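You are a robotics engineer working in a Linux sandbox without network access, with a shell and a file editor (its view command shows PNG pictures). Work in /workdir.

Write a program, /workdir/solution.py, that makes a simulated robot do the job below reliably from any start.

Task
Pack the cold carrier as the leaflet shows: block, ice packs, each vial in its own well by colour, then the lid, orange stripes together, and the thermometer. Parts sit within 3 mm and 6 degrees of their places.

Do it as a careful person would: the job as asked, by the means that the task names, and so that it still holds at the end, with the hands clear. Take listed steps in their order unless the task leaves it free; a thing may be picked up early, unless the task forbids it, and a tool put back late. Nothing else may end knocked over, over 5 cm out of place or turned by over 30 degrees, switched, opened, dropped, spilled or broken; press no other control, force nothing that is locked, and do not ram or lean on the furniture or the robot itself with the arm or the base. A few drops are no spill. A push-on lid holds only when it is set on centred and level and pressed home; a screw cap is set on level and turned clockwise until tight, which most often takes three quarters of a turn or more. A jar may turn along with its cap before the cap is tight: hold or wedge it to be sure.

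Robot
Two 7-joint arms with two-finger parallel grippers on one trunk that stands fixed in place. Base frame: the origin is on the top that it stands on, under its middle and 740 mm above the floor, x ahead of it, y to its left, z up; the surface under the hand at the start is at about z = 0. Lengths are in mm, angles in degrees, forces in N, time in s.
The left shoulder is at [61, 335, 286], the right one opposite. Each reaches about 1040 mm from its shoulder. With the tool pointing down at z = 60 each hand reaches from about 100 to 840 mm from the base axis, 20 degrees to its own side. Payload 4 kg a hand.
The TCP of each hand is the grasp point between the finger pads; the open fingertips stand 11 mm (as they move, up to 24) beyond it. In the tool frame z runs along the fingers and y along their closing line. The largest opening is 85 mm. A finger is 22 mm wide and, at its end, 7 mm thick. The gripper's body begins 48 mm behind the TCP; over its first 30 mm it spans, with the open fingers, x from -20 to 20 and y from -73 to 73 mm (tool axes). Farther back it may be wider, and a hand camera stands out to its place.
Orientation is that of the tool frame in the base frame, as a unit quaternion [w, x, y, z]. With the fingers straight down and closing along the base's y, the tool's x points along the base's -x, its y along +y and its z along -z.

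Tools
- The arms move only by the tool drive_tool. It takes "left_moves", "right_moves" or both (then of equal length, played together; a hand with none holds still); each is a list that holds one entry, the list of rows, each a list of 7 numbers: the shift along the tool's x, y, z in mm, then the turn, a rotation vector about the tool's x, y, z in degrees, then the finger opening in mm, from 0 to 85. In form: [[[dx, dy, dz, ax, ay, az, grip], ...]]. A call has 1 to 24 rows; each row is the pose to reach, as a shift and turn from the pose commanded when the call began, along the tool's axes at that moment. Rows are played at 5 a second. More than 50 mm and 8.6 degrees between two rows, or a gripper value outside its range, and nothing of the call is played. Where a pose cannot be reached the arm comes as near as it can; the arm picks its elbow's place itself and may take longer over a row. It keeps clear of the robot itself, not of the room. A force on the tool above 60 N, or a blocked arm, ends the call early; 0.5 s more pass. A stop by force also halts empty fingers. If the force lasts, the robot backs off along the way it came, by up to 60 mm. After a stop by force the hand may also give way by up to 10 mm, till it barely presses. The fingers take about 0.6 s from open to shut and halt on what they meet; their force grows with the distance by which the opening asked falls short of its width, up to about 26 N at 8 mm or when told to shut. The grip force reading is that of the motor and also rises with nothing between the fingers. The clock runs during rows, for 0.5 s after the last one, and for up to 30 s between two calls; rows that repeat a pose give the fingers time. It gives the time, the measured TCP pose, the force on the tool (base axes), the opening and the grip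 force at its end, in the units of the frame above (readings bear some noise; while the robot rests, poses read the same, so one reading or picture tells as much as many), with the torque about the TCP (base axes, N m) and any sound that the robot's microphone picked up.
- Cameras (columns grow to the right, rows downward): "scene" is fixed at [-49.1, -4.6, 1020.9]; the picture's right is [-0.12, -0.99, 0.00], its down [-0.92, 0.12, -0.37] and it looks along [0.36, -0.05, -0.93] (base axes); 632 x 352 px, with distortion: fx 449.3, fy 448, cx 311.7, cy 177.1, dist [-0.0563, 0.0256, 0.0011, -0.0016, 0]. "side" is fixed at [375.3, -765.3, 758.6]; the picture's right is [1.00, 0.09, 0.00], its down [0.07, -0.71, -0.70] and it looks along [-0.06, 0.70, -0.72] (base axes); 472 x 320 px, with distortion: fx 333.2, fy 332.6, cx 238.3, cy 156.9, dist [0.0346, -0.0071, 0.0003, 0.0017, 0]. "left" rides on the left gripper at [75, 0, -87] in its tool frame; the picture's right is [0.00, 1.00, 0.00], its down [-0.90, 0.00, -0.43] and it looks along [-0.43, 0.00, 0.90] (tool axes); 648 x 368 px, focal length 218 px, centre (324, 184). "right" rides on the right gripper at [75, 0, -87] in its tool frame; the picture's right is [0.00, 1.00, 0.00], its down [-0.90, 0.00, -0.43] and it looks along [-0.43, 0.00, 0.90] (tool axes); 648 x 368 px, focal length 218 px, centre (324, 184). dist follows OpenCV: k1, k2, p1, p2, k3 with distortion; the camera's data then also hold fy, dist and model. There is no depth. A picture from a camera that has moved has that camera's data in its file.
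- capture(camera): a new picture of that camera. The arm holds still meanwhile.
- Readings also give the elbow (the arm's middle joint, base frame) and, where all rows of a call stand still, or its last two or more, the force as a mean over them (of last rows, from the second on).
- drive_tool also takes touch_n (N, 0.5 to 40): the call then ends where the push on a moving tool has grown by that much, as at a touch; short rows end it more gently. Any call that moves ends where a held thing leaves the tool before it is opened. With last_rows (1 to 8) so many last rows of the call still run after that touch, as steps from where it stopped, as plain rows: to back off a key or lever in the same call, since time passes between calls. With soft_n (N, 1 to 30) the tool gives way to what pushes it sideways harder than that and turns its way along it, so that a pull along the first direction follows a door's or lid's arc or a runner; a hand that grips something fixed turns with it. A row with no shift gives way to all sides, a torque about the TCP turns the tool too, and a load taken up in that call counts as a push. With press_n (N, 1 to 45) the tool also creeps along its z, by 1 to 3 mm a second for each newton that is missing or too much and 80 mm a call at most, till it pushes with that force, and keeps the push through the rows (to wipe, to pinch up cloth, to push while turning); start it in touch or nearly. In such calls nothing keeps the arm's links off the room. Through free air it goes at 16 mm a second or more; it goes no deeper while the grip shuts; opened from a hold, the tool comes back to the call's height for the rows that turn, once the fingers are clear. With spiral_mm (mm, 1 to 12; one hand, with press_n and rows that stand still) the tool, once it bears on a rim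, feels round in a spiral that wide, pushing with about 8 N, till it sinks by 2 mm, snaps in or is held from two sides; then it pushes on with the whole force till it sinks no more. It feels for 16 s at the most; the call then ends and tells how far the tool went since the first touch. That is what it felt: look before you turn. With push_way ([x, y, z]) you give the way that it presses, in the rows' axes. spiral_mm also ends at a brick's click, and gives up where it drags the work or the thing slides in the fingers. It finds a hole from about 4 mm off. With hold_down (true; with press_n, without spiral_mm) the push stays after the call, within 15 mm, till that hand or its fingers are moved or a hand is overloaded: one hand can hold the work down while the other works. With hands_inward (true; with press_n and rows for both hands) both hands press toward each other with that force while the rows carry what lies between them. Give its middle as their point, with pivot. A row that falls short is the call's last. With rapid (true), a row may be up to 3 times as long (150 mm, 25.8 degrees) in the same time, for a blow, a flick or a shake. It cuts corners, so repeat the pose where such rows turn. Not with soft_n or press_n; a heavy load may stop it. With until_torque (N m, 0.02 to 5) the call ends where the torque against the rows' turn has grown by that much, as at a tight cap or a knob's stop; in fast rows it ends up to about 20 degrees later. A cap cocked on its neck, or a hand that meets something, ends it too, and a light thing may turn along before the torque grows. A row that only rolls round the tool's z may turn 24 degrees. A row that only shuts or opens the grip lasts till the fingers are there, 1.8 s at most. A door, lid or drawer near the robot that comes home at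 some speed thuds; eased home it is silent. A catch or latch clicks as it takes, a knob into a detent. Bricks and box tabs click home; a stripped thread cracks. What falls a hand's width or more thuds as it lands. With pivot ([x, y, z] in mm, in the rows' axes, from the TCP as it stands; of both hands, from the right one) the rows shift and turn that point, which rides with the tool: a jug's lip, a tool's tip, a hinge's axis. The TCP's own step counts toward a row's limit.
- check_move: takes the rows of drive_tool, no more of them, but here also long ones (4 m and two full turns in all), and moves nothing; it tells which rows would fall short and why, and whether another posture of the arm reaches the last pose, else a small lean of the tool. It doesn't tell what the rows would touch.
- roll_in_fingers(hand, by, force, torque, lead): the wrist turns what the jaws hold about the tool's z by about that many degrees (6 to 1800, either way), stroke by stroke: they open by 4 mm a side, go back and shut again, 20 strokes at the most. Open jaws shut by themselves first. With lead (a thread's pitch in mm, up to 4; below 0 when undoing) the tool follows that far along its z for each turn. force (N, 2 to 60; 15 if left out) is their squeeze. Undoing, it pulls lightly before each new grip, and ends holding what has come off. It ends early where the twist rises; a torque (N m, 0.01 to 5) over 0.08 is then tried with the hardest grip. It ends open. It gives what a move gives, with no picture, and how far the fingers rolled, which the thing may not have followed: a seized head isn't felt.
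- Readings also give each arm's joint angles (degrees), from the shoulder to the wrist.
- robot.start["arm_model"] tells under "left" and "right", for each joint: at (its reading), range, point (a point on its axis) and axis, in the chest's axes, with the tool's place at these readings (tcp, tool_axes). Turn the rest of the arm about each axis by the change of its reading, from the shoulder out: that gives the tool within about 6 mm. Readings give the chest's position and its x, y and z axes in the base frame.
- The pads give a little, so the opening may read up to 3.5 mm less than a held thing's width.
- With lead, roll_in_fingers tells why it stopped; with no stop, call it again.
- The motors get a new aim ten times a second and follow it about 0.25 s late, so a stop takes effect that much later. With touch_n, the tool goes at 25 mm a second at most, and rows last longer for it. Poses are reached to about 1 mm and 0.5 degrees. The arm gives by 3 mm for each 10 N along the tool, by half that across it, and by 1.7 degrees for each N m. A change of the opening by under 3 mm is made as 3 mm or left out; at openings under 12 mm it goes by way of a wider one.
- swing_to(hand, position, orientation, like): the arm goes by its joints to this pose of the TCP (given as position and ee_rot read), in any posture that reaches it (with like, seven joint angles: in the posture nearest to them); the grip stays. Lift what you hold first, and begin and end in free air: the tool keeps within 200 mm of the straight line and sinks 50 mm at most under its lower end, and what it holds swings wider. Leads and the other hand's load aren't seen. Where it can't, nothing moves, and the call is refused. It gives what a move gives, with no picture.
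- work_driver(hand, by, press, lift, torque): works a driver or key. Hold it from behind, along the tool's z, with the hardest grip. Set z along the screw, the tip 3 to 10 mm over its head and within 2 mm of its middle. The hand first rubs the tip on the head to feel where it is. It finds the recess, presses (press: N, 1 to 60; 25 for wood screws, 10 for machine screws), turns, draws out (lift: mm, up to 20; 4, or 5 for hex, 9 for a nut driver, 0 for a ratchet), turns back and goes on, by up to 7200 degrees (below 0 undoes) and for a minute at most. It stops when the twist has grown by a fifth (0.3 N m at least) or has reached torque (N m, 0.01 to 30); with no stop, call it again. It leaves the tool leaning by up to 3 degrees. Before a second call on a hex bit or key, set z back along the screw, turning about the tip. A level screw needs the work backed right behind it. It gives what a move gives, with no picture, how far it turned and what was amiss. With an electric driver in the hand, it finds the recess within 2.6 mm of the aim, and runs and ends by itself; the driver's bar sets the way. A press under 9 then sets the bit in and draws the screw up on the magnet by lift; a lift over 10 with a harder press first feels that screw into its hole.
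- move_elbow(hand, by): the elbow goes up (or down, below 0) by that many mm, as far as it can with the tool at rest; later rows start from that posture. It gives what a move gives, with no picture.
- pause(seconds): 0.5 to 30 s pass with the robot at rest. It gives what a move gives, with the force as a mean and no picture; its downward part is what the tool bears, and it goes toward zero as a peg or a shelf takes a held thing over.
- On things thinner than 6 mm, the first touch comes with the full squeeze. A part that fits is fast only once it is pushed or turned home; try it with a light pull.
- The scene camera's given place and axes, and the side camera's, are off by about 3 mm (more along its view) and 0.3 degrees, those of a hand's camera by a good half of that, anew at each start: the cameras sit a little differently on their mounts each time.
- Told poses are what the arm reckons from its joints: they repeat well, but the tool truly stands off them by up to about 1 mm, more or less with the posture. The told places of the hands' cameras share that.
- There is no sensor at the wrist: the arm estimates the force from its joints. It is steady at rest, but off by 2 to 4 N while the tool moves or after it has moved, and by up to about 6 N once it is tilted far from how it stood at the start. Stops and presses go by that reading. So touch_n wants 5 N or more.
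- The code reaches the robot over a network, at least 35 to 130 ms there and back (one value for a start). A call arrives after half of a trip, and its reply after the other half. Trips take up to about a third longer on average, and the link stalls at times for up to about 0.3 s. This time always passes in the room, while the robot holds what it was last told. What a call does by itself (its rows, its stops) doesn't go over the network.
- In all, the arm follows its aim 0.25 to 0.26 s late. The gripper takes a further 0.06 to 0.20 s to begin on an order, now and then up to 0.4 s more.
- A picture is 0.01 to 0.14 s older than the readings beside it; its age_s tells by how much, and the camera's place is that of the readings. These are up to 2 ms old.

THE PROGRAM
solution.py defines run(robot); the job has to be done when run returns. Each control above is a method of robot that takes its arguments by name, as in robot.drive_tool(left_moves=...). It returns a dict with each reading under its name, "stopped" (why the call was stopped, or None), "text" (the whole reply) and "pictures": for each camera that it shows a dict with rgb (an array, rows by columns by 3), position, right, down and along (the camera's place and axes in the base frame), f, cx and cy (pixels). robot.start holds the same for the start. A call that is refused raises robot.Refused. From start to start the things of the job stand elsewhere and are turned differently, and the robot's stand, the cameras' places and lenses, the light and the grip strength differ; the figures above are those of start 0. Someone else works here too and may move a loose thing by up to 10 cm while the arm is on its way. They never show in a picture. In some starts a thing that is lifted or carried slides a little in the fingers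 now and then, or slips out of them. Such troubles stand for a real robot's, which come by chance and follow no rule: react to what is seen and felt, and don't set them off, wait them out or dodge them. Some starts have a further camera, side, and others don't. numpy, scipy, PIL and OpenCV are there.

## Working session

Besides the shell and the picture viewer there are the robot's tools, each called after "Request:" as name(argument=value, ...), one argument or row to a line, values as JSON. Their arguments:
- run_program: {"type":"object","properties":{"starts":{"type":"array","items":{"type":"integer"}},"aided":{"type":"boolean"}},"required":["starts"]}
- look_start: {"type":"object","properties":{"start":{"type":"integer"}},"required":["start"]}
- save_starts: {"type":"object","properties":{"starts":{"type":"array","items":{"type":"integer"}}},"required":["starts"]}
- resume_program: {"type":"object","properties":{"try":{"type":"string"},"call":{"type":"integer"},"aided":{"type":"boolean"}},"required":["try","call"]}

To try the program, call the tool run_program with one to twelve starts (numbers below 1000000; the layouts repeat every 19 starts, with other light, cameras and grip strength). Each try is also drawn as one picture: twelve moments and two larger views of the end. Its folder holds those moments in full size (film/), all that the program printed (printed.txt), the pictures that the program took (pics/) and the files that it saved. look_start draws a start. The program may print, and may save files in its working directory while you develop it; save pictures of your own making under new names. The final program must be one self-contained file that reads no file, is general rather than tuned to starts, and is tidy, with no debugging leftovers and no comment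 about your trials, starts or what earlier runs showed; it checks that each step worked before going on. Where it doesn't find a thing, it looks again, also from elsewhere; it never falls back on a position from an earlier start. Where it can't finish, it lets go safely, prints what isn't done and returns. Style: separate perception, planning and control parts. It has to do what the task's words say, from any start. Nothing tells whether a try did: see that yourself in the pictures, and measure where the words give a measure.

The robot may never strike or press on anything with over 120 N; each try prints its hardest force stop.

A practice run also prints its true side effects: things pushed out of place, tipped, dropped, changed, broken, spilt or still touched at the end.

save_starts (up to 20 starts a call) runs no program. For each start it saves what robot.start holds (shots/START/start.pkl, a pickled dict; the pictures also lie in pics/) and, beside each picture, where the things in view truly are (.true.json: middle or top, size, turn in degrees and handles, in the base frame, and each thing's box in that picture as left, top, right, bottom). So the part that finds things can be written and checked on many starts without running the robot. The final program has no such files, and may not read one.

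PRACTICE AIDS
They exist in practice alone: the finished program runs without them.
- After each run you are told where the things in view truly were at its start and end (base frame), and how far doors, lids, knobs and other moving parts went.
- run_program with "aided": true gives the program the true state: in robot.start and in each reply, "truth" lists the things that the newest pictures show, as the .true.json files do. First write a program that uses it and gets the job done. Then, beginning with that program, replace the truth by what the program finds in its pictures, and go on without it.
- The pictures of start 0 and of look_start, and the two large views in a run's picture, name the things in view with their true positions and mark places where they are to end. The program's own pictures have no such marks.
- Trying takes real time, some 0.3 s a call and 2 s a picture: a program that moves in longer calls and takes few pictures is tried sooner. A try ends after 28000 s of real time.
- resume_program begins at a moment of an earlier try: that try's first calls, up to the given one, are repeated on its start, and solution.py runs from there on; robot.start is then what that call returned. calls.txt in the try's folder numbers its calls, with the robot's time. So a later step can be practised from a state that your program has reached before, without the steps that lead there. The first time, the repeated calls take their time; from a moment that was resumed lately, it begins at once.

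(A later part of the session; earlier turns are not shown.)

```bash
cd /workdir; python3 - <<'E'
from PIL import Image
import glob
d='runs/056_start355068/pics/'
names=['096_right','106_right','115_left','118_left','122_left','125_left','175_right','178_right','181_right','184_right','083_right','086_right']
ims=[Image.open(d+n+'.png').convert('RGB') for n in names]
w,h=ims[0].size
M=Image.new('RGB',(w*3,h*4))
for i,im in enumerate(ims): M.paste(im,((i%3)*w,(i//3)*h))
M.save('view/m355.png')
E
cat src/c_perception.py
```

```text
# ======================================================================================
# Perception: pictures, and shapes fitted to them
# ======================================================================================

HUES = {"red": (0, 18), "orange": (-38, 16), "yellow": (-79, 16), "green": (-140, 22),
        "blue": (120, 16), "navy": (137, 12), "ice": (156, 10), "teal": (165, 14)}
SHADES = {"cream": (0, 0.25), "plain": (-0.5, -0.1), "dim": (0.2, -0.3), "dark": (-0.15, -0.5),
          "black": (-0.15, -0.5)}
CAMERA_MOUNT = shift(75.1, 0, -87.1) @ turn(y=-25.49) @ turn(z=90)


def fingertip(opening):
    """How far the fingertips stand beyond the TCP."""
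    return np.sqrt(57.15 ** 2 - (opening / 2 - 5.8) ** 2) - 32.8


def finger_pieces(opening):
    """The corners of the convex pieces of both fingers, in the tool frame."""
    y, z = opening / 2, fingertip(opening)
    pad = [(11, y, z), (11, y + 7, z), (11, y + 8, z - 38), (11, y, z - 38)]
    links = [(12, y + 7, z - 19), (12, y + 12, z - 19), (13.5, y + 32, z - 52),
             (13.5, y / 2 + 54, -100), (19.5, 5, -88), (19.5, y + 1, z - 42)]
    return [np.vstack([np.multiply(piece, (x, side, 1)) for x in (-1, 1)])
            for piece in (pad, links) for side in (-1, 1)]


def sample(image, uv, smooth=True):
    """The image's values at a two-dimensional array of places."""
    return cv2.remap(image, uv.astype(np.float32), None,
                     cv2.INTER_LINEAR if smooth else cv2.INTER_NEAREST)


class View:
    """A picture of a hand camera with the camera's pose, and what is derived from it."""

    def __init__(self, picture, camera, opening):
        self.camera, self.eye = camera, camera[:3, 3]
        self.distance = self.eye[2]  # about how far away the things in it are
        self.focal = picture["f"]
        self.centre = np.array([picture["cx"], picture["cy"]]) - 0.5
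        self.rgb = picture["rgb"]
        red, green, blue = np.moveaxis(self.rgb.astype(np.float32), -1, 0)
        self.channels = np.dstack([0.3 * red + 0.59 * green + 0.11 * blue,
                                   1.5 * (red - green), 0.75 * (red + green) - 1.5 * blue])
        self.channels[..., 1:] = cv2.GaussianBlur(self.channels[..., 1:], (0, 0), 0.6)
        self.clear = self._clear_of_gripper(opening)
        self.glare = self.rgb.max(axis=2) > 250  # where colours are bleached
        self.edges, self.noise = self._find_edges()
        self.cast, self.grey = self._find_grey()
        self.maps, self.spreads = {}, {}

    def _clear_of_gripper(self, opening):
        clear = np.ones(self.rgb.shape[:2], np.uint8)
        for piece in finger_pieces(opening):
            uv = self.pixels(carry(inv(CAMERA_MOUNT), piece))
            cv2.fillConvexPoly(clear, cv2.convexHull(np.round(uv).astype(np.int32)), 0)
        clear[int(self.centre[1] + 0.64 * self.focal):] = 0
        return cv2.erode(clear, np.ones((5, 5)), borderValue=0)

    def _find_edges(self):
        """Thin edges as vectors of their doubled angle, and the slope that the grain causes."""
        smooth = cv2.GaussianBlur(self.channels, (0, 0), 0.8)
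        dx, dy = (cv2.Sobel(smooth, cv2.CV_32F, *order, scale=1 / 8) for order in ((1, 0), (0, 1)))
        doubled = (dx * dx - dy * dy).sum(axis=2) + 2j * (dx * dy).sum(axis=2)
        slope, angle = np.sqrt(np.abs(doubled)), np.angle(doubled)
        noise = max(1.5, 2.0 * float(np.median(slope[self.clear > 0])))
        grid = np.dstack(np.indices(slope.shape)[::-1])
        across = np.dstack([np.cos(angle / 2), np.sin(angle / 2)])
        near, far = ([sample(slope, grid + side * step * across) for side in (-1, 1)]
                     for step in (1.0, 3.0))
        ridge = (slope - np.minimum(*far)).clip(0) * (slope >= np.maximum(*near)) * self.clear
        weight = ridge ** 2 / (ridge ** 2 + noise ** 2)
        return np.dstack([weight * np.cos(angle), weight * np.sin(angle)]), noise

    def spread_edges(self, blur):
        """The edges, widened so that a line that passes nearby still meets them."""
        if blur not in self.spreads:
            spread = cv2.GaussianBlur(self.edges, (0, 0), blur) * (2.5 * blur)
            self.spreads = {blur: spread / np.maximum(norm(spread, axis=2, keepdims=True), 1)}
        return self.spreads[blur]

    def _raw_tones(self):
        logs = np.log(cv2.GaussianBlur(self.rgb.astype(np.float32), (0, 0), 0.6) + 5)
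        return (logs[..., 0] - logs[..., 1]) + 1j * (logs[..., 2] - logs[..., 1]), logs[..., 1]

    def _find_grey(self):
        """The colour and the lightness that grey has in the picture."""
        chroma, light = self._raw_tones()
        grey = (np.abs(chroma + 0.12j) < 0.2) & (self.clear > 0)
        grey |= not grey.any()
        cast = np.median(chroma[grey].real) + 1j * np.median(chroma[grey].imag)
        return cast, np.median(light[grey])

    def tones(self):
        """Each pixel's colour, as a complex number, and its lightness, against those of grey."""
        chroma, light = self._raw_tones()
        return chroma - self.cast, (light - self.grey + 0.25 * self.glare).astype(np.float32)

    def likeness(self, colour):
        """How much each pixel has that colour, from 0 to 1, whatever the light is like."""
        if colour not in self.maps:
            chroma, light = self.tones()
            vivid = np.clip((np.abs(chroma) - 0.14) / 0.16, 0, 1)
            if colour in HUES:
                hue, width = HUES[colour]
                off = wrap(np.angle(chroma, deg=True) - hue) / (width + 20 * self.glare)
                like = vivid * np.exp(-0.5 * off ** 2)
            else:
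                start, full = SHADES[colour]
                like = (1 - vivid) * np.clip((light - start) / (full - start), 0, 1)
            self.maps[colour] = like.astype(np.float32)
        return self.maps[colour]

    def from_tool(self, tool):
        """A copy of the view that is told in the frame of the tool, to look at its load."""
        view = copy.copy(self)
        view.camera = inv(tool) @ self.camera
        view.eye, view.distance = view.camera[:3, 3], 160
        return view

    def past(self, load):
        """A copy of the view with the part masked out that a thing in the hand covers."""
        kept = np.ones_like(self.clear)
        for solid in load.shape.solids:
            uv = self.pixels(carry(inv(self.camera) @ load.pose, solid.surface(12)))
            cv2.fillConvexPoly(kept, cv2.convexHull(np.round(uv).astype(np.int32)), 0)
        view = copy.copy(self)
        view.clear = self.clear * cv2.erode(kept, np.ones((7, 7)))
        view.edges, view.spreads = self.edges * view.clear[..., None], {}
        return view

    def without(self, things):
        """A copy of the view that lacks the edges which these things account for."""
        kept = np.ones_like(self.clear)
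        for thing in things:
            outline = Outline.of(thing.shape, 2.0)
            points, _, uv, _, length = (a[0] for a in outline.project(self, thing.pose[None]))
            shown = (length > 0) & (outline.large | (thing.shape.reach < 30))
            shown[shown] = ~outline.hidden(self, thing.pose, points[shown], [])
            columns, rows = np.round(uv[shown]).astype(int).T
            kept[rows, columns] = 0
            if thing.shape is LEAFLET:
                face = carry(inv(self.camera) @ thing.pose, LEAFLET.marks[0][0].surface(30))
                if (face[:, 2] > 20).any():
                    corners = np.round(self.pixels(face[face[:, 2] > 20])).astype(np.int32)
                    cv2.fillConvexPoly(kept, cv2.convexHull(corners), 0)
        view = copy.copy(self)
        view.edges, view.spreads = self.edges * cv2.erode(kept, np.ones((5, 5)))[..., None], {}
        return view

    def colours(self, image, points):
        """The values of an image of this view at points of the base frame."""
        uv = self.pixels(carry(inv(self.camera), points))
        return np.concatenate([sample(image, uv[None, first:first + 30000])[0]
                               for first in range(0, len(uv), 30000)])

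    def pixels(self, points):
        """Where points of the camera's frame lie in the picture."""
        return points[..., :2] / np.maximum(points[..., 2:], 1) * self.focal + self.centre

    def shows(self, points):
        """Whether points of the base frame lie in the picture, clear of the gripper."""
        uv = self.pixels(carry(inv(self.camera), np.reshape(points, (-1, 3))))
        column, row = np.round(uv).astype(int).T
        rows, columns = self.clear.shape
        return self.clear[row.clip(0, rows - 1), column.clip(0, columns - 1)] > 0

    def is_near(self, points, shape):
        """Whether a shape at each of the points is near enough to be worth looking for."""
        return norm(points - self.eye, axis=1) < 1.35 * self.distance + shape.reach

    def hidden(self, points, things):
        """Whether one of the things stands in front of each point of the base frame."""
        hidden = np.zeros(points.shape[:-1], bool)
        for thing in things:
            back = inv(thing.pose)
            own, eye = carry(back, points), carry(back, self.eye)
            for solid in thing.shape.solids:
                hidden |= solid.hides(own, eye, 0.5 if solid.top > 20 else -0.5)
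        return hidden


class Outline:
    """Points along all the edges that a shape may show."""

    def __init__(self, shape, spacing):
        self.shape = shape
        solids = [] if shape.marks_only else shape.solids
        rings = [(solid, height, face, 1, 0) for solid in solids
                 for height, face in ((solid.top, 1), (solid.bottom, -1))
                 if solid.half[:2].max() > spacing / 2 and height not in shape.seams]
        rings += [(mark, mark.top, 1, 0, darker) for mark, darker in shape.marks]
        rows = [[x, y, height, -ny, nx, 0, nx * sided, ny * sided, face, length, darker,
                 prism.bevel, prism.half.max() > 20]
                for prism, height, face, sided, darker in rings
                for (x, y), (nx, ny), length in zip(*prism.ring(spacing))]
        self.flanks = []
        for solid, side in itertools.product(solids, (-1, 1)):
            count = int(np.ceil(2 * solid.half[2] / spacing))
            length = 2 * (solid.half[2] - solid.bevel) / count
            self.flanks.append((solid, side, slice(len(rows), len(rows) + count)))
            rows += [[0, 0, solid.bottom + solid.bevel + (k + 0.5) * length, 0, 0, 1, 0, 0, 0,
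                      length, 0, 0, solid.half.max() > 20] for k in range(count)]
        rows = np.array(rows, np.float32)
        self.points, self.tangents, self.sides = rows[:, :3], rows[:, 3:6], rows[:, 6:8]
        self.faces, self.lengths, self.darker, self.bevels = rows[:, 8:12].T
        self.large = rows[:, 12] > 0

    @classmethod
    def of(cls, shape, spacing):
        if spacing not in shape.outlines:
            shape.outlines[spacing] = cls(shape, spacing)
        return shape.outlines[spacing]

    def project(self, view, poses):
        """For a stack of poses: the points in the shape's frame and in the camera's, their
        pixels, the edges' directions there, and the length in pixels that each point shows."""
        local = (inv(view.camera) @ poses).astype(np.float32)
        eyes = -np.einsum("nij,ni->nj", local[:, :3, :3], local[:, :3, 3])
        beside = eyes[:, :2] @ self.sides.T - (self.points[:, :2] * self.sides).sum(axis=1)
        over = (eyes[:, 2:] - self.points[:, 2]) * self.faces
        facing = (beside > 0) | (over > 0)
        points = np.tile(self.points, (len(poses), 1, 1))
        if self.bevels.any():
            slant = np.arctan2(np.abs(over) * (beside * over < 0), np.abs(beside))
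            points[..., :2] += (self.bevels * (np.sin(slant) - 1))[..., None] * self.sides
            points[..., 2] += self.bevels * (np.cos(slant) - 1) * self.faces
        for solid, side, span in self.flanks:
            place, outside = solid.flank(eyes, side)
            points[:, span, :2], facing[:, span] = place[:, None], outside[:, None]
        seen = carry(local, points)
        depth = np.maximum(seen[..., 2:], 1)
        rays = seen[..., :2] / depth
        tangents = self.tangents @ local[:, :3, :3].transpose(0, 2, 1)
        along = (tangents[..., :2] - rays * tangents[..., 2:]) * (view.focal / depth)
        scale = np.hypot(along[..., 0], along[..., 1]) + 1e-6
        uv = rays * view.focal + view.centre.astype(np.float32)
        length = facing * sample(view.clear, uv, smooth=False) * scale * self.lengths
        return points, seen, uv, along / scale[..., None], length

    def hidden(self, view, pose, points, others):
        """Which of the points the shape's own body or other things hide."""
        eye = carry(inv(pose), view.eye)
        hidden = view.hidden(carry(pose, points), others)
        for solid in self.shape.solids:
            hidden |= solid.hides(points, eye, -1.2)
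        return hidden


def in_sight(shape, poses, view):
    """The indices of the poses that the view shows from nearby, in handy portions."""
    middles = carry(poses, shape.middle[None])[:, 0]
    shown = view.shows(middles) | (shape.reach > 80)
    chosen = np.flatnonzero(shown & view.is_near(middles, shape))
    return [chosen[first:first + 600] for first in range(0, len(chosen), 600)]


def rate_places(shape, places, views):
    """A quick measure of how many of the views show any edges round each place."""
    sums = np.zeros((2, len(places)))
    for view in views:
        blur = 0.5 * shape.reach * view.focal / view.distance
        clear_edges = (norm(view.edges, axis=2) > 0.55).astype(np.float32)
        busy = np.minimum(cv2.GaussianBlur(clear_edges, (0, 0), blur) * blur / 0.5, 1)
        shown = view.shows(places) & view.is_near(places, shape)
        if shown.any():
            sums[:, shown] += [view.colours(busy, places[shown]), np.ones(shown.sum())]
    return sums[0] / (sums[1] + 0.3)


def rate_colours(shape, poses, views):
    """A quick measure of how well the views show the shape's colours at each pose."""
    sums = np.zeros((2, max(1, len(shape.patches)), len(poses)))
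    for view in views if shape.patches else ():
        for part in in_sight(shape, poses, view):
            local = inv(view.camera) @ poses[part]
            for index, (colour, points) in enumerate(shape.patches):
                uv = view.pixels(carry(local, points))
                clear = sample(view.clear, uv, smooth=False)
                sums[0, index, part] += (sample(view.likeness(colour), uv) * clear).mean(axis=1)
                sums[1, index, part] += clear.mean(axis=1)
    return (sums[0] / (sums[1] + 0.3)).mean(axis=0)


def rate_edges(shape, poses, views, step):
    """A quick measure of how well the views show the shape's edges within a step of each pose."""
    outline = Outline.of(shape, max(9.0, round(shape.reach / 2.5)))
    matched, total = np.zeros((2, len(poses)))
    for view in views:
        blur = max(0.7, round(step * view.focal / view.distance * 0.8) / 2)
        for part in in_sight(shape, poses, view):
            _, _, uv, along, length = outline.project(view, poses[part])
            matched[part] += (edge_match(view, blur, uv, along) * length).sum(axis=1)
            total[part] += length.sum(axis=1)
    return matched / (total + 2 * shape.reach)


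def edge_match(view, blur, uv, along):
    """1 where the picture has an edge in that direction, -1 where one runs across it."""
    found = sample(view.spread_edges(blur), uv)
    x, y = along[..., 0], along[..., 1]
    return found[..., 0] * (y * y - x * x) - found[..., 1] * (2 * x * y)


def judge(shape, pose, views, others, held=False):
    """The share of the shape's visible edges and colours that the views bear out, and the
    length of those edges in pixels. Edges that fall on each other count once, and those across
    the main direction count apart, since a long line alone proves little. Of a held thing, those
    from finger to finger count most, and shades of grey not at all, since it is in the hand's
    shadow."""
    outline = Outline.of(shape, 2.0 if shape.reach < 50 else 5.0)
    patches = [patch for patch in shape.patches if patch[0] in HUES or not held]
    matched, total = np.zeros((2, 2))
    colours = np.zeros((len(patches), 2))
    for view in views:
        points, _, uv, along, length = outline.project(view, pose[None])
        if not length.any():
            continue
        length = length[0] * ~outline.hidden(view, pose, points[0], others)
        cell = np.unique(np.round(uv[0] / 3) @ [1, 1j], return_inverse=True)[1]
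        length *= np.minimum(1, np.maximum(length, 4.5) / (np.bincount(cell, length)[cell] + 1e-6))
        doubled = (along[0] @ [1, 1j]) ** 2
        lengthwise = doubled.real < 0.5 if held else (doubled * np.conj(doubled @ length)).real > 0
        groups = np.array([lengthwise, ~lengthwise]) * length
        matched += groups @ edge_match(view, 0.9, uv, along)[0]
        total += groups.sum(axis=1)
        for sums, (colour, points) in zip(colours, patches):
            points = carry(pose, points)
            shown = view.shows(points) & ~view.hidden(points, others)
            sums += view.colours(view.likeness(colour), points) @ shown, shown.sum()
    colour = np.mean([like / count for like, count in colours if count] or [1.0])
    main, cross = matched / (total + shape.reach / 2)
    edges = 0.3 * main + 0.7 * cross if held else 0.6 * min(main, cross + 0.35) + 0.4 * cross
    return edges, colour, total.sum()


def clutter(shape, pose, views, others):
    """The share of a shape's surroundings that is covered with edges, apart from other parts."""
    ring = cylinder(2, 0, 0).ring(0.17)[1] @ np.eye(2, 3)
    rings = np.vstack([ring * (shape.reach + gap) for gap in (8, 14, 20, 26)])
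    points = carry(pose, shape.middle) + rings
    parts = [other for other in others if other.shape in (BASE, BLOCK, LID)]
    edges = [view.colours(view.spread_edges(0.9), points)[
        view.shows(points) & ~view.hidden(points, parts)] for view in views]
    busy = norm(np.vstack(edges), axis=1) > 0.45
    return busy.sum() / (len(busy) + 1)


def exposure(shape, pose, views, others):
    """The largest share of a shape that one of the views shows."""
    skin = carry(pose, shape.skin)
    shown = [(view, skin[view.shows(skin)]) for view in views]
    return max([(~view.hidden(points, others)).sum() for view, points in shown if len(points)],
               default=0) / len(skin)


def find_steps(view, uv, normals, darker, reach):
    """The distance along each normal to the clearest step in colour, and its clearness."""
    offsets = np.arange(-reach - 2, reach + 2.01, 0.25)
    line = uv[:, None] + offsets[:, None] * normals[:, None]
    aside = normals[:, None, ::-1] * [0.7, -0.7]
    profile = (sample(view.channels, line + aside) + sample(view.channels, line - aside)) / 2
    kernel = np.arange(-7, 8) * np.exp(-0.5 * (np.arange(-7, 8) / 2.4) ** 2)
    change = cv2.filter2D(profile, -1, kernel[None] * 4 / (kernel @ np.arange(-7, 8)))
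    slope = norm(change, axis=2) * (change[..., 0] * darker[:, None] >= 0)
    before, here, after = slope[:, 7:-9], slope[:, 8:-8], slope[:, 9:-7]
    peaks = (here > before) & (here >= after)
    merit = np.sqrt(here) * np.exp(-(offsets[8:-8] / reach) ** 2) * peaks
    best = np.arange(len(uv)), merit.argmax(axis=1)
    before, here, after = before[best], here[best], after[best]
    fraction = 0.5 * (before - after) / np.minimum(before - 2 * here + after, -1e-6)
    clearness = (merit[best] > 0) * here ** 2 / (here ** 2 + (2 * view.noise) ** 2)
    return offsets[8:-8][best[1]] + 0.25 * fraction.clip(-1, 1), clearness


def fit(shape, guess, views, others, freedom, reaches=(4, 3, 2, 1.5, 1.5), pivot=None):
    """Moves a guessed pose till the shape's edges lie on those of the views.

    freedom tells how far the pivot, by default the shape's middle, may shift along, and the
    shape turn about, the axes of the views' frame.
    """
    outline = Outline.of(shape, 2.0 if shape.reach < 50 else 5.0)
    pivot = shape.middle if pivot is None else pivot
    middle = carry(guess, pivot)
    stiffness = np.diag(1 / np.square(freedom, dtype=float))
    pose, change, hidden = guess, np.zeros(6), {}
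    for reach in reaches:
        rows, misses, weights = [], [], []
        for view in views:
            points, seen, uv, along, length = (a[0] for a in outline.project(view, pose[None]))
            if not length.any():
                continue
            if view not in hidden or reach == reaches[2]:
                hidden[view] = outline.hidden(view, pose, points, others)
            use = (length > 0.2) & ~hidden[view]
            if not use.any():
                continue
            normals, seen = along[use, ::-1] * [-1, 1], seen[use]
            offset, clearness = find_steps(view, uv[use], normals, outline.darker[use], reach)
            depthwise = -(normals * seen[:, :2]).sum(axis=1) / seen[:, 2]
            pull = np.column_stack([normals, depthwise]) * view.focal / seen[:, 2:]
            pull = pull @ view.camera[:3, :3].T
            lever = (points[use] - pivot) @ pose[:3, :3].T
            rows.append(np.hstack([pull, np.radians(np.cross(lever, pull))]))
            misses.append(offset)
            weights.append(clearness * (length.clip(0, 3) * (1 + np.abs(outline.darker)))[use])
        if not rows:
            break
        rows, misses, weights = np.vstack(rows), np.concatenate(misses), np.concatenate(weights)
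        step = np.zeros(6)
        for scale in reach * np.array([0.6, 0.4, 0.25, 0.25]):
            weighted = rows.T * (weights / (1 + ((misses - rows @ step) / scale) ** 2) ** 2)
            step = np.linalg.solve(weighted @ rows + stiffness,
                                   weighted @ misses - stiffness @ change)
        change += step
        pose = shift(*(middle + change[:3])) @ turn(*change[3:]) @ shift(*-middle) @ guess
    return pose


def best_apart(poses, scores, count, spacing, shape):
    """The best poses, leaving out those that nearly repeat a better one."""
    order = np.argsort(-scores)[:40 * count]
    probes = carry(poses[order], shape.probes).reshape(len(order), -1)
    kept, open_ = [], np.ones(len(order), bool)
    while open_.any() and len(kept) < count:
        kept.append(open_.argmax())
        open_ &= np.abs(probes - probes[kept[-1]]).max(axis=1) > spacing
    return poses[order[kept]].astype(float), scores[order[kept]]


def search(shape, poses, views, step, freedom):
    """The likeliest poses of a shape, closed in on from a stack of poses that lie a step apart."""
    colours = rate_colours(shape, poses, views)
    likely = colours >= (0.6 if shape.reach < 150 else 0.4) * colours.max()
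    poses = poses[likely]
    scores = rate_edges(shape, poses, views, step) + 0.5 * colours[likely]
    dice = np.random.default_rng(0)
    loose = np.array(freedom) > 1
    beam, finalists = (90, 14) if shape.reach < 40 else (30, 5)
    while step > 1.2:
        poses, scores = best_apart(poses, scores, beam, 1.5 * step, shape)
        step, beam = step / 1.6, max(finalists, int(beam / 1.6))
        for _ in range(2):
            moves = dice.uniform(-1, 1, (len(poses), 24, 6)) * loose * step
            moves[:, 0] = 0
            turns = Rotation.from_rotvec(moves[..., 3:].reshape(-1, 3) / shape.reach).as_matrix()
            trials = np.repeat(poses, 24, axis=0)
            middles = carry(trials, shape.middle[None])[:, 0] + moves[..., :3].reshape(-1, 3)
            trials[:, :3, :3] = turns @ trials[:, :3, :3]
            trials[:, :3, 3] = middles - trials[:, :3, :3] @ shape.middle
            rated = (rate_edges(shape, trials, views, step)
                     + 0.5 * rate_colours(shape, trials, views)).reshape(-1, 24)
            poses = trials.reshape(-1, 24, 4, 4)[np.arange(len(poses)), rated.argmax(axis=1)]
            scores = rated.max(axis=1)
    return best_apart(poses, scores, finalists, 4, shape)[0]


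def stances(shape, tilts, step):
    """Poses of a shape that rests at the origin with one of the tilts, facing any way."""
    poses = []
    for lean in tilts:
        pose = turn(*lean)
        middle, low = carry(pose, shape.middle), carry(pose, shape.skin)[:, 2].min()
        pose = shift(-middle[0], -middle[1], -low * any(lean)) @ pose
        count = int(np.ceil(2 * np.pi * shape.reach / (1.5 * step)))
        if shape.round and lean[0] % 180 == 0:
            count = 1
        poses += [turn(z=360 * k / count) @ pose for k in range(count)]
    return np.array(poses)


def pad_edges():
    """Points on the edges of the open finger pads, in the camera's frame, and points a little
    farther along. Seen that way, each edge has its darker side on the left."""
    lines = [((7, 42.87, 11.45), (-7, 42.87, 11.45), 10),
             ((-11, 42.87, 4), (-11, 42.87, -23), 14),
             ((11, 44.25, -23), (11, 44.25, 4), 14),
             ((11, 49.5, -8), (11, 49.5, -23), 8),
             ((11, 48.5, -26.13), (11, 46, -26.13), 4)]
    points = np.vstack([np.linspace(*line) for line in lines])
    ways = unit(np.vstack([[np.subtract(last, first)] * count for first, last, count in lines]))
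    points, ways = np.vstack([points, points * [1, -1, 1]]), np.vstack([ways, ways * [-1, 1, -1]])
    return carry(inv(CAMERA_MOUNT), points), carry(inv(CAMERA_MOUNT), points + ways)


def calibrate(pictures):
    """How a hand camera truly sits in its told frame, from pictures of the open finger pads."""
    points, farther = pad_edges()
    usual = np.array([1.2, 1.2, 1.2, 0.1, 0.1, 0.1, 0.3])  # shift, turn, and bias of the edges

    def solve(view):
        def project(error):
            return view.pixels(carry(inv(shift(*error[:3]) @ turn(*error[3:6])), points))

        def misses(error):
            off = ((found - project(error)) * normals).sum(axis=1) - error[6]
            return np.append(np.sqrt(clearness) * off / 0.15, error / usual)

        normals = unit(view.pixels(farther) - view.pixels(points))[:, ::-1] * [-1, 1]
        shifts = spots(*[np.arange(-5, 5.1, 0.5)] * 2, np.arange(-8, 8.1))
        trials, light = view.pixels(points - shifts[:, None]), view.tones()[1]
        steps = sample(light, trials + normals) - sample(light, trials - normals)
        error = np.append(shifts[steps.clip(-0.3, 0.3).sum(axis=1).argmax()], np.zeros(4))
        for reach in (2.5, 2, 2):
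            uv = project(error)
            offset, clearness = find_steps(view, uv, normals, np.ones(len(uv)), reach)
            found = uv + offset[:, None] * normals
            error = least_squares(misses, error, loss="soft_l1").x
        return error

    error = np.median([solve(View(picture, np.eye(4), 85)) for picture in pictures], axis=0)
    return shift(*error[:3]) @ turn(*error[3:6])
```

View /workdir/view/m355.png

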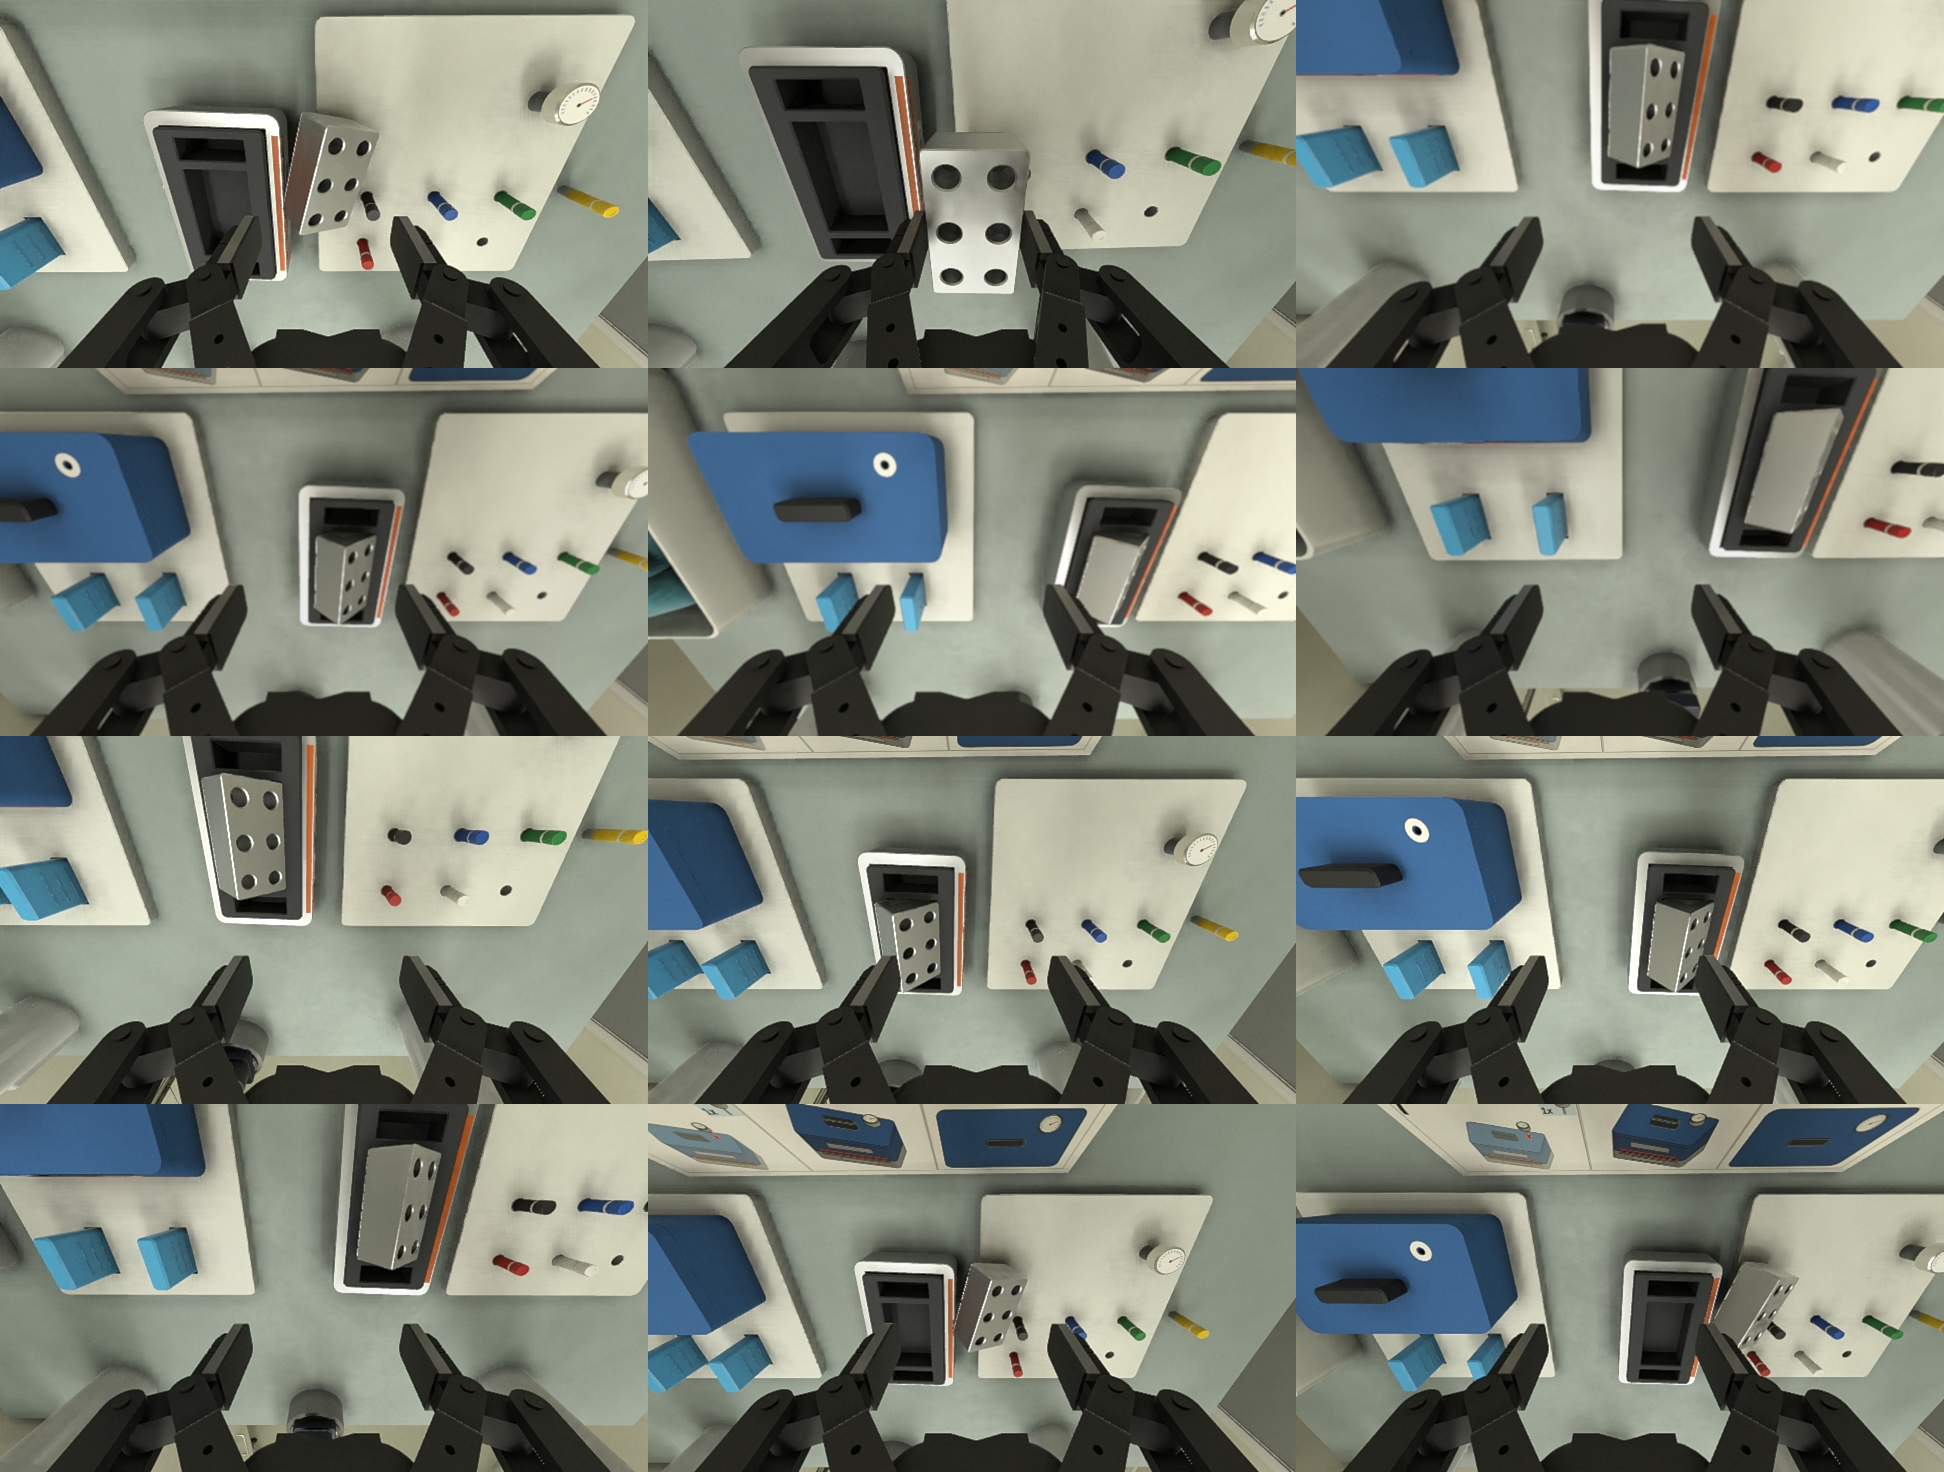

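```bash
cd /workdir; cat dev/mem2.py; cat dev/t2.py; cat dev/ed.py; cat build.sh; sed -n 294,308p src/d_scene.py; cat src/a_geometry.py; nproc
```

```text
import sys,glob,os,json,resource,time,pickle,importlib.util
spec=importlib.util.spec_from_file_location('s',sys.argv[1]); s=importlib.util.module_from_spec(spec); sys.modules['s']=s; spec.loader.exec_module(s)
import numpy as np, cv2
rss=lambda:resource.getrusage(0).ru_maxrss>>10
print('import',rss())
fs=sorted((f[:-4] for f in glob.glob('/workdir/runs/%s/pics/*.png'%sys.argv[2]) if not os.path.basename(f).startswith('000')),key=lambda f:int(os.path.basename(f).split('_')[0]))[:12]
views=[]
for half in (fs[:6],fs[6:]):
    P=[]
    for f in half:
        p=json.load(open(f+'.json')); p['rgb']=cv2.imread(f+'.png')[:,:,::-1].copy(); P.append(p)
    lens=s.calibrate(P)
    for p in P:
        told=s.shift(*p['position']); told[:3,:3]=s.Rotation.from_matrix(np.column_stack([p['right'],p['down'],p['along']])).as_matrix()
        views.append(s.View(p,told@lens,85))
print('views',rss(),{k:(str(v.dtype),round(v.nbytes/1e6,1)) for k,v in vars(views[0]).items() if getattr(v,'nbytes',0)>1e5})
S=s.Scene(); t=time.process_time(); f=S.find
def g(th,*a,**k):
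    r=f(th,*a,**k); print(th.name,rss(),end='; '); return r
S.find=g; S.find_missing(views); print('\ncpu %.0f peak %d'%(time.process_time()-t,rss()))
pickle.dump({n:t.pose for n,t in S.things.items()},open(sys.argv[3],'wb'))
from meas import check
check(271905,(359,-86,-2),block=(360,-87,45,-2),lid=(360,-86,89,-2),black=(360,-102,65),blue=(393,-102,65),green=(326,-72,65),red=(360,-73,65),white=(395,-74,65),yellow=(325,-100,65),ice1=(428,-88,49,178),ice2=(291,-83,49,178),thermo=(418,-54,102,-2))
check(498231,(335,-64,174),block=(336,-64,45,-6),lid=(335,-64,89,173),black=(337,-51,65),blue=(304,-46,65),green=(368,-82,65),red=(335,-77,65),white=(301,-74,65),yellow=(372,-53,65),ice1=(402,-72,49,174),ice2=(268,-57,49,-6),thermo=(276,-91,102,174))
check(527740,(359,-86,-2),block=(360,-86,45,-2),lid=(360,-85,89,-2),black=(360,-100,65),blue=(394,-101,65),green=(326,-71,65),red=(361,-72,65),white=(394,-73,65),yellow=(326,-99,65),ice1=(428,-89,49,178),ice2=(291,-83,49,178),thermo=(418,-53,102,-2))
check(718856,(373,193,-7),block=(374,193,45,173),lid=(374,192,89,-7),black=(372,179,65),blue=(406,175,65),green=(342,211,65),red=(376,207,65),white=(409,202,65),yellow=(339,183,65),ice1=(306,201,49,173),ice2=(441,185,49,173),thermo=(433,219,102,-7))
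check(907561,(433,-50,70),block=(434,-50,45,69),lid=(433,-51,89,70),black=(447,-55,65),blue=(459,-23,65),green=(409,-76,65),red=(421,-45,65),white=(432,-13,65),yellow=(435,-86,65),ice1=(457,14,49,-110),ice2=(410,-114,49,-110),thermo=(421,14,102,72))
check(75934,(373,193,-7),block=(374,194,45,173),lid=(374,192,89,-7),black=(373,180,65),blue=(406,176,65),green=(342,211,65),red=(376,207,65),white=(410,203,65),yellow=(339,184,65),ice1=(306,202,49,173),ice2=(442,185,49,173),thermo=(435,219,102,-7))
def sub(p,a,b,n=1):
    p='/workdir/'+p; s=open(p).read(); assert s.count(a)>=1,(p,a); assert n==0 or s.count(a)==1,(p,a,s.count(a)); open(p,'w').write(s.replace(a,b))
def between(p,a,b,new):
    p='/workdir/'+p; s=open(p).read(); i=s.index(a); j=s.index(b,i+1) if b else len(s); open(p,'w').write(s[:i]+new+s[j:])
A,B,C,D,E,F,G=['src/'+n+'.py' for n in('a_geometry','b_things','c_perception','d_scene','e_planning','f_control','g_job')]
#!/bin/bash
cd /workdir; cat src/[a-z]_*.py > dev/sol.py
if [ "$1" = final ]; then cp dev/sol.py solution.py; fi
if [ "$1" = debug ]; then cat dev/sol.py dev/debug_tail.py > solution.py; if [ -n "$2" ]; then sed -i "s/^_ONLY = .*/_ONLY = '$2'.split(',')/" solution.py; fi; fi
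if [ "$1" = drop ]; then cat dev/sol.py dev/debug_tail.py | sed 's/^_DROP = 0/_DROP = 1.0/' > solution.py; if [ -n "$2" ]; then sed -i "s/^_ONLY = .*/_ONLY = '$2'.split(',')/" solution.py; fi; fi
        """
        shape, others, rated = thing.shape, self.known(thing), []
        drab = shape.reach < 50 and not any(colour in HUES for colour, _ in shape.patches)
        for bonus, pose in self.fits(thing, guess, views):
            edges, colour, _ = judge(appearance(shape, pose), pose, views, others)
            if shape.reach < 80 and not self.in_carrier(carry(pose, shape.middle)):
                if drab:
                    edges = (edges + judge(appearance(shape, pose), pose, bare, others)[0]) / 2
                    edges -= 2 * max(0, clutter(shape, pose, bare, others) - 0.04)
                edges *= min(1, exposure(shape, pose, views, others) / 0.6)
            score = (edges + bonus) * min(1, colour + 0.25) * self.has_room(thing, pose)
            rated.append((score, pose))
        return max(rated, key=lambda pair: pair[0])

    def in_carrier(self, point):
"""Packs the cold carrier as its leaflet shows.

Lengths are in mm, angles in degrees, poses are 4 x 4 matrices in the base frame. After some
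geometry and the things of the job come the three parts: perception, planning and control.
"""
import collections
import contextlib
import copy
import functools
import heapq
import itertools
from dataclasses import dataclass, field

import cv2
import numpy as np
from numpy.linalg import inv, norm
from scipy.ndimage import median_filter
from scipy.optimize import least_squares
from scipy.spatial.transform import Rotation

# ======================================================================================
# Geometry
# ======================================================================================


def shift(x=0.0, y=0.0, z=0.0):
    pose = np.eye(4)
    pose[:3, 3] = x, y, z
    return pose


def turn(x=0.0, y=0.0, z=0.0):
    """The pose that turns by a rotation vector."""
    pose = np.eye(4)
    pose[:3, :3] = cv2.Rodrigues(np.radians([x, y, z]))[0]
    return pose


def rotation_vector(pose):
    return np.degrees(Rotation.from_matrix(pose[:3, :3]).as_rotvec())


def carry(pose, points):
    """Points of a pose's own frame in the outer frame; a stack of poses gives a stack."""
    if pose.ndim == 2:
        return points @ pose[:3, :3].T + pose[:3, 3]
    return points @ pose[:, :3, :3].transpose(0, 2, 1) + pose[:, None, :3, 3]


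def heading(vector):
    return np.degrees(np.arctan2(vector[1], vector[0]))


def wrap(angle):
    return (angle + 180) % 360 - 180


def tilt(pose):
    """The angle between a pose's z axis and straight up."""
    return np.degrees(np.arccos(np.clip(pose[2, 2], -1, 1)))


def apart(first, second):
    """The distance and the angle between two poses."""
    between = inv(first) @ second
    return norm(between[:3, 3]), norm(rotation_vector(between))


def unit(vectors):
    return vectors / np.maximum(norm(vectors, axis=-1, keepdims=True), 1e-9)


def spots(xs, ys, zs):
    return np.array(list(itertools.product(xs, ys, zs)), float)


class Prism:
    """An upright prism whose section is a rounded rectangle or a circle. Its upper and lower
    edges are rounded off by the bevel."""

    def __init__(self, length, width, radius, bottom, top, x=0.0, y=0.0, bevel=0.0):
        self.radius, self.bottom, self.top, self.bevel = radius, bottom, top, bevel
        self.middle = np.array([x, y, (bottom + top) / 2])
        self.half = np.array([length, width, top - bottom]) / 2
        self.core = self.half[:2] - radius

    def ring(self, spacing):
        """Points round the section, their outward normals and the length that each stands for."""
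        points, normals, lengths = [], [], []
        for quarter, corner in enumerate(self.core * [[1, 1], [-1, 1], [-1, -1], [1, -1]]):
            out = np.array([np.cos(quarter * np.pi / 2), np.sin(quarter * np.pi / 2)])
            back = np.array([out[1], -out[0]])
            straight, arc = 2 * self.core[1 - quarter % 2], self.radius * np.pi / 2
            count = int(np.ceil(straight / spacing))
            for k in range(count):
                points.append(corner + self.radius * out + back * straight * (k + 0.5) / count)
                normals.append(out)
                lengths.append(straight / count)
            count = round(arc / spacing) if self.core.any() else max(2, round(arc / spacing))
            for k in range(count):
                angle = (quarter + (k + 0.5) / count) * np.pi / 2
                normals.append([np.cos(angle), np.sin(angle)])
                points.append(corner + self.radius * np.array(normals[-1]))
                lengths.append(arc / count)
        return np.array(points) + self.middle[:2], np.array(normals), np.array(lengths)

    def flank(self, eyes, side):
        """Where the section's outline turns away from each eye, on its left or right side."""
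        eyes = eyes[:, :2] - self.middle[:2]
        point = np.zeros_like(eyes)
        for _ in range(3):
            normal = unit(point - eyes)[:, ::-1] * [-side, side]
            point = np.sign(normal) * self.core + self.radius * normal
        return point + self.middle[:2], (np.abs(eyes) > self.half[:2] + 5).any(axis=1)

    def distance(self, points):
        """The distance of points from the prism, below zero inside it."""
        offset = np.abs(points - self.middle)
        flat = offset[..., :2] - self.core
        sideways = (np.hypot(*np.moveaxis(np.maximum(flat, 0), -1, 0))
                    + np.minimum(flat.max(axis=-1), 0) - self.radius)
        upward = offset[..., 2] - self.half[2]
        return (np.hypot(np.maximum(sideways, 0), np.maximum(upward, 0))
                + np.minimum(np.maximum(sideways, upward), 0))

    def hides(self, points, eye, margin):
        """Whether the prism, grown by the margin, stands between each point and the eye."""
        start, ray = points - self.middle, eye - points + 1e-9
        half = self.half + margin
        if self.core.any():
            half[:2] -= 0.3 * self.radius * (margin < 0)
        ends = np.array([(-half - start) / ray, (half - start) / ray])
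        enter = np.maximum(ends.min(axis=0).max(axis=-1), 0)
        leave = np.minimum(ends.max(axis=0).min(axis=-1), 1)
        if self.core.any():
            return enter < leave
        start, ray = start[..., :2], ray[..., :2]
        nearest = np.clip(-(start * ray).sum(-1) / (ray * ray).sum(-1), enter, leave)
        return (enter < leave) & (norm(start + nearest[..., None] * ray, axis=-1) < half[0])

    def surface(self, spacing):
        """Points all over the prism's sides and ends."""
        ring = self.ring(spacing)[0] - self.middle[:2]
        levels = np.linspace(-1, 1, 1 + int(np.ceil(2 * self.half[2] / spacing)))
        scales = np.linspace(1, 0, 1 + int(np.ceil(self.half[:2].min() / spacing)))[1:]
        rings = [(1, level) for level in levels] + list(itertools.product(scales, (-1, 1)))
        return self.middle + np.vstack([
            np.column_stack([ring * scale, np.full(len(ring), level * self.half[2])])
            for scale, level in rings])


def cylinder(diameter, bottom, top, x=0.0, y=0.0, bevel=0.0):
    return Prism(diameter, diameter, diameter / 2, bottom, top, x, y, bevel)


2
```

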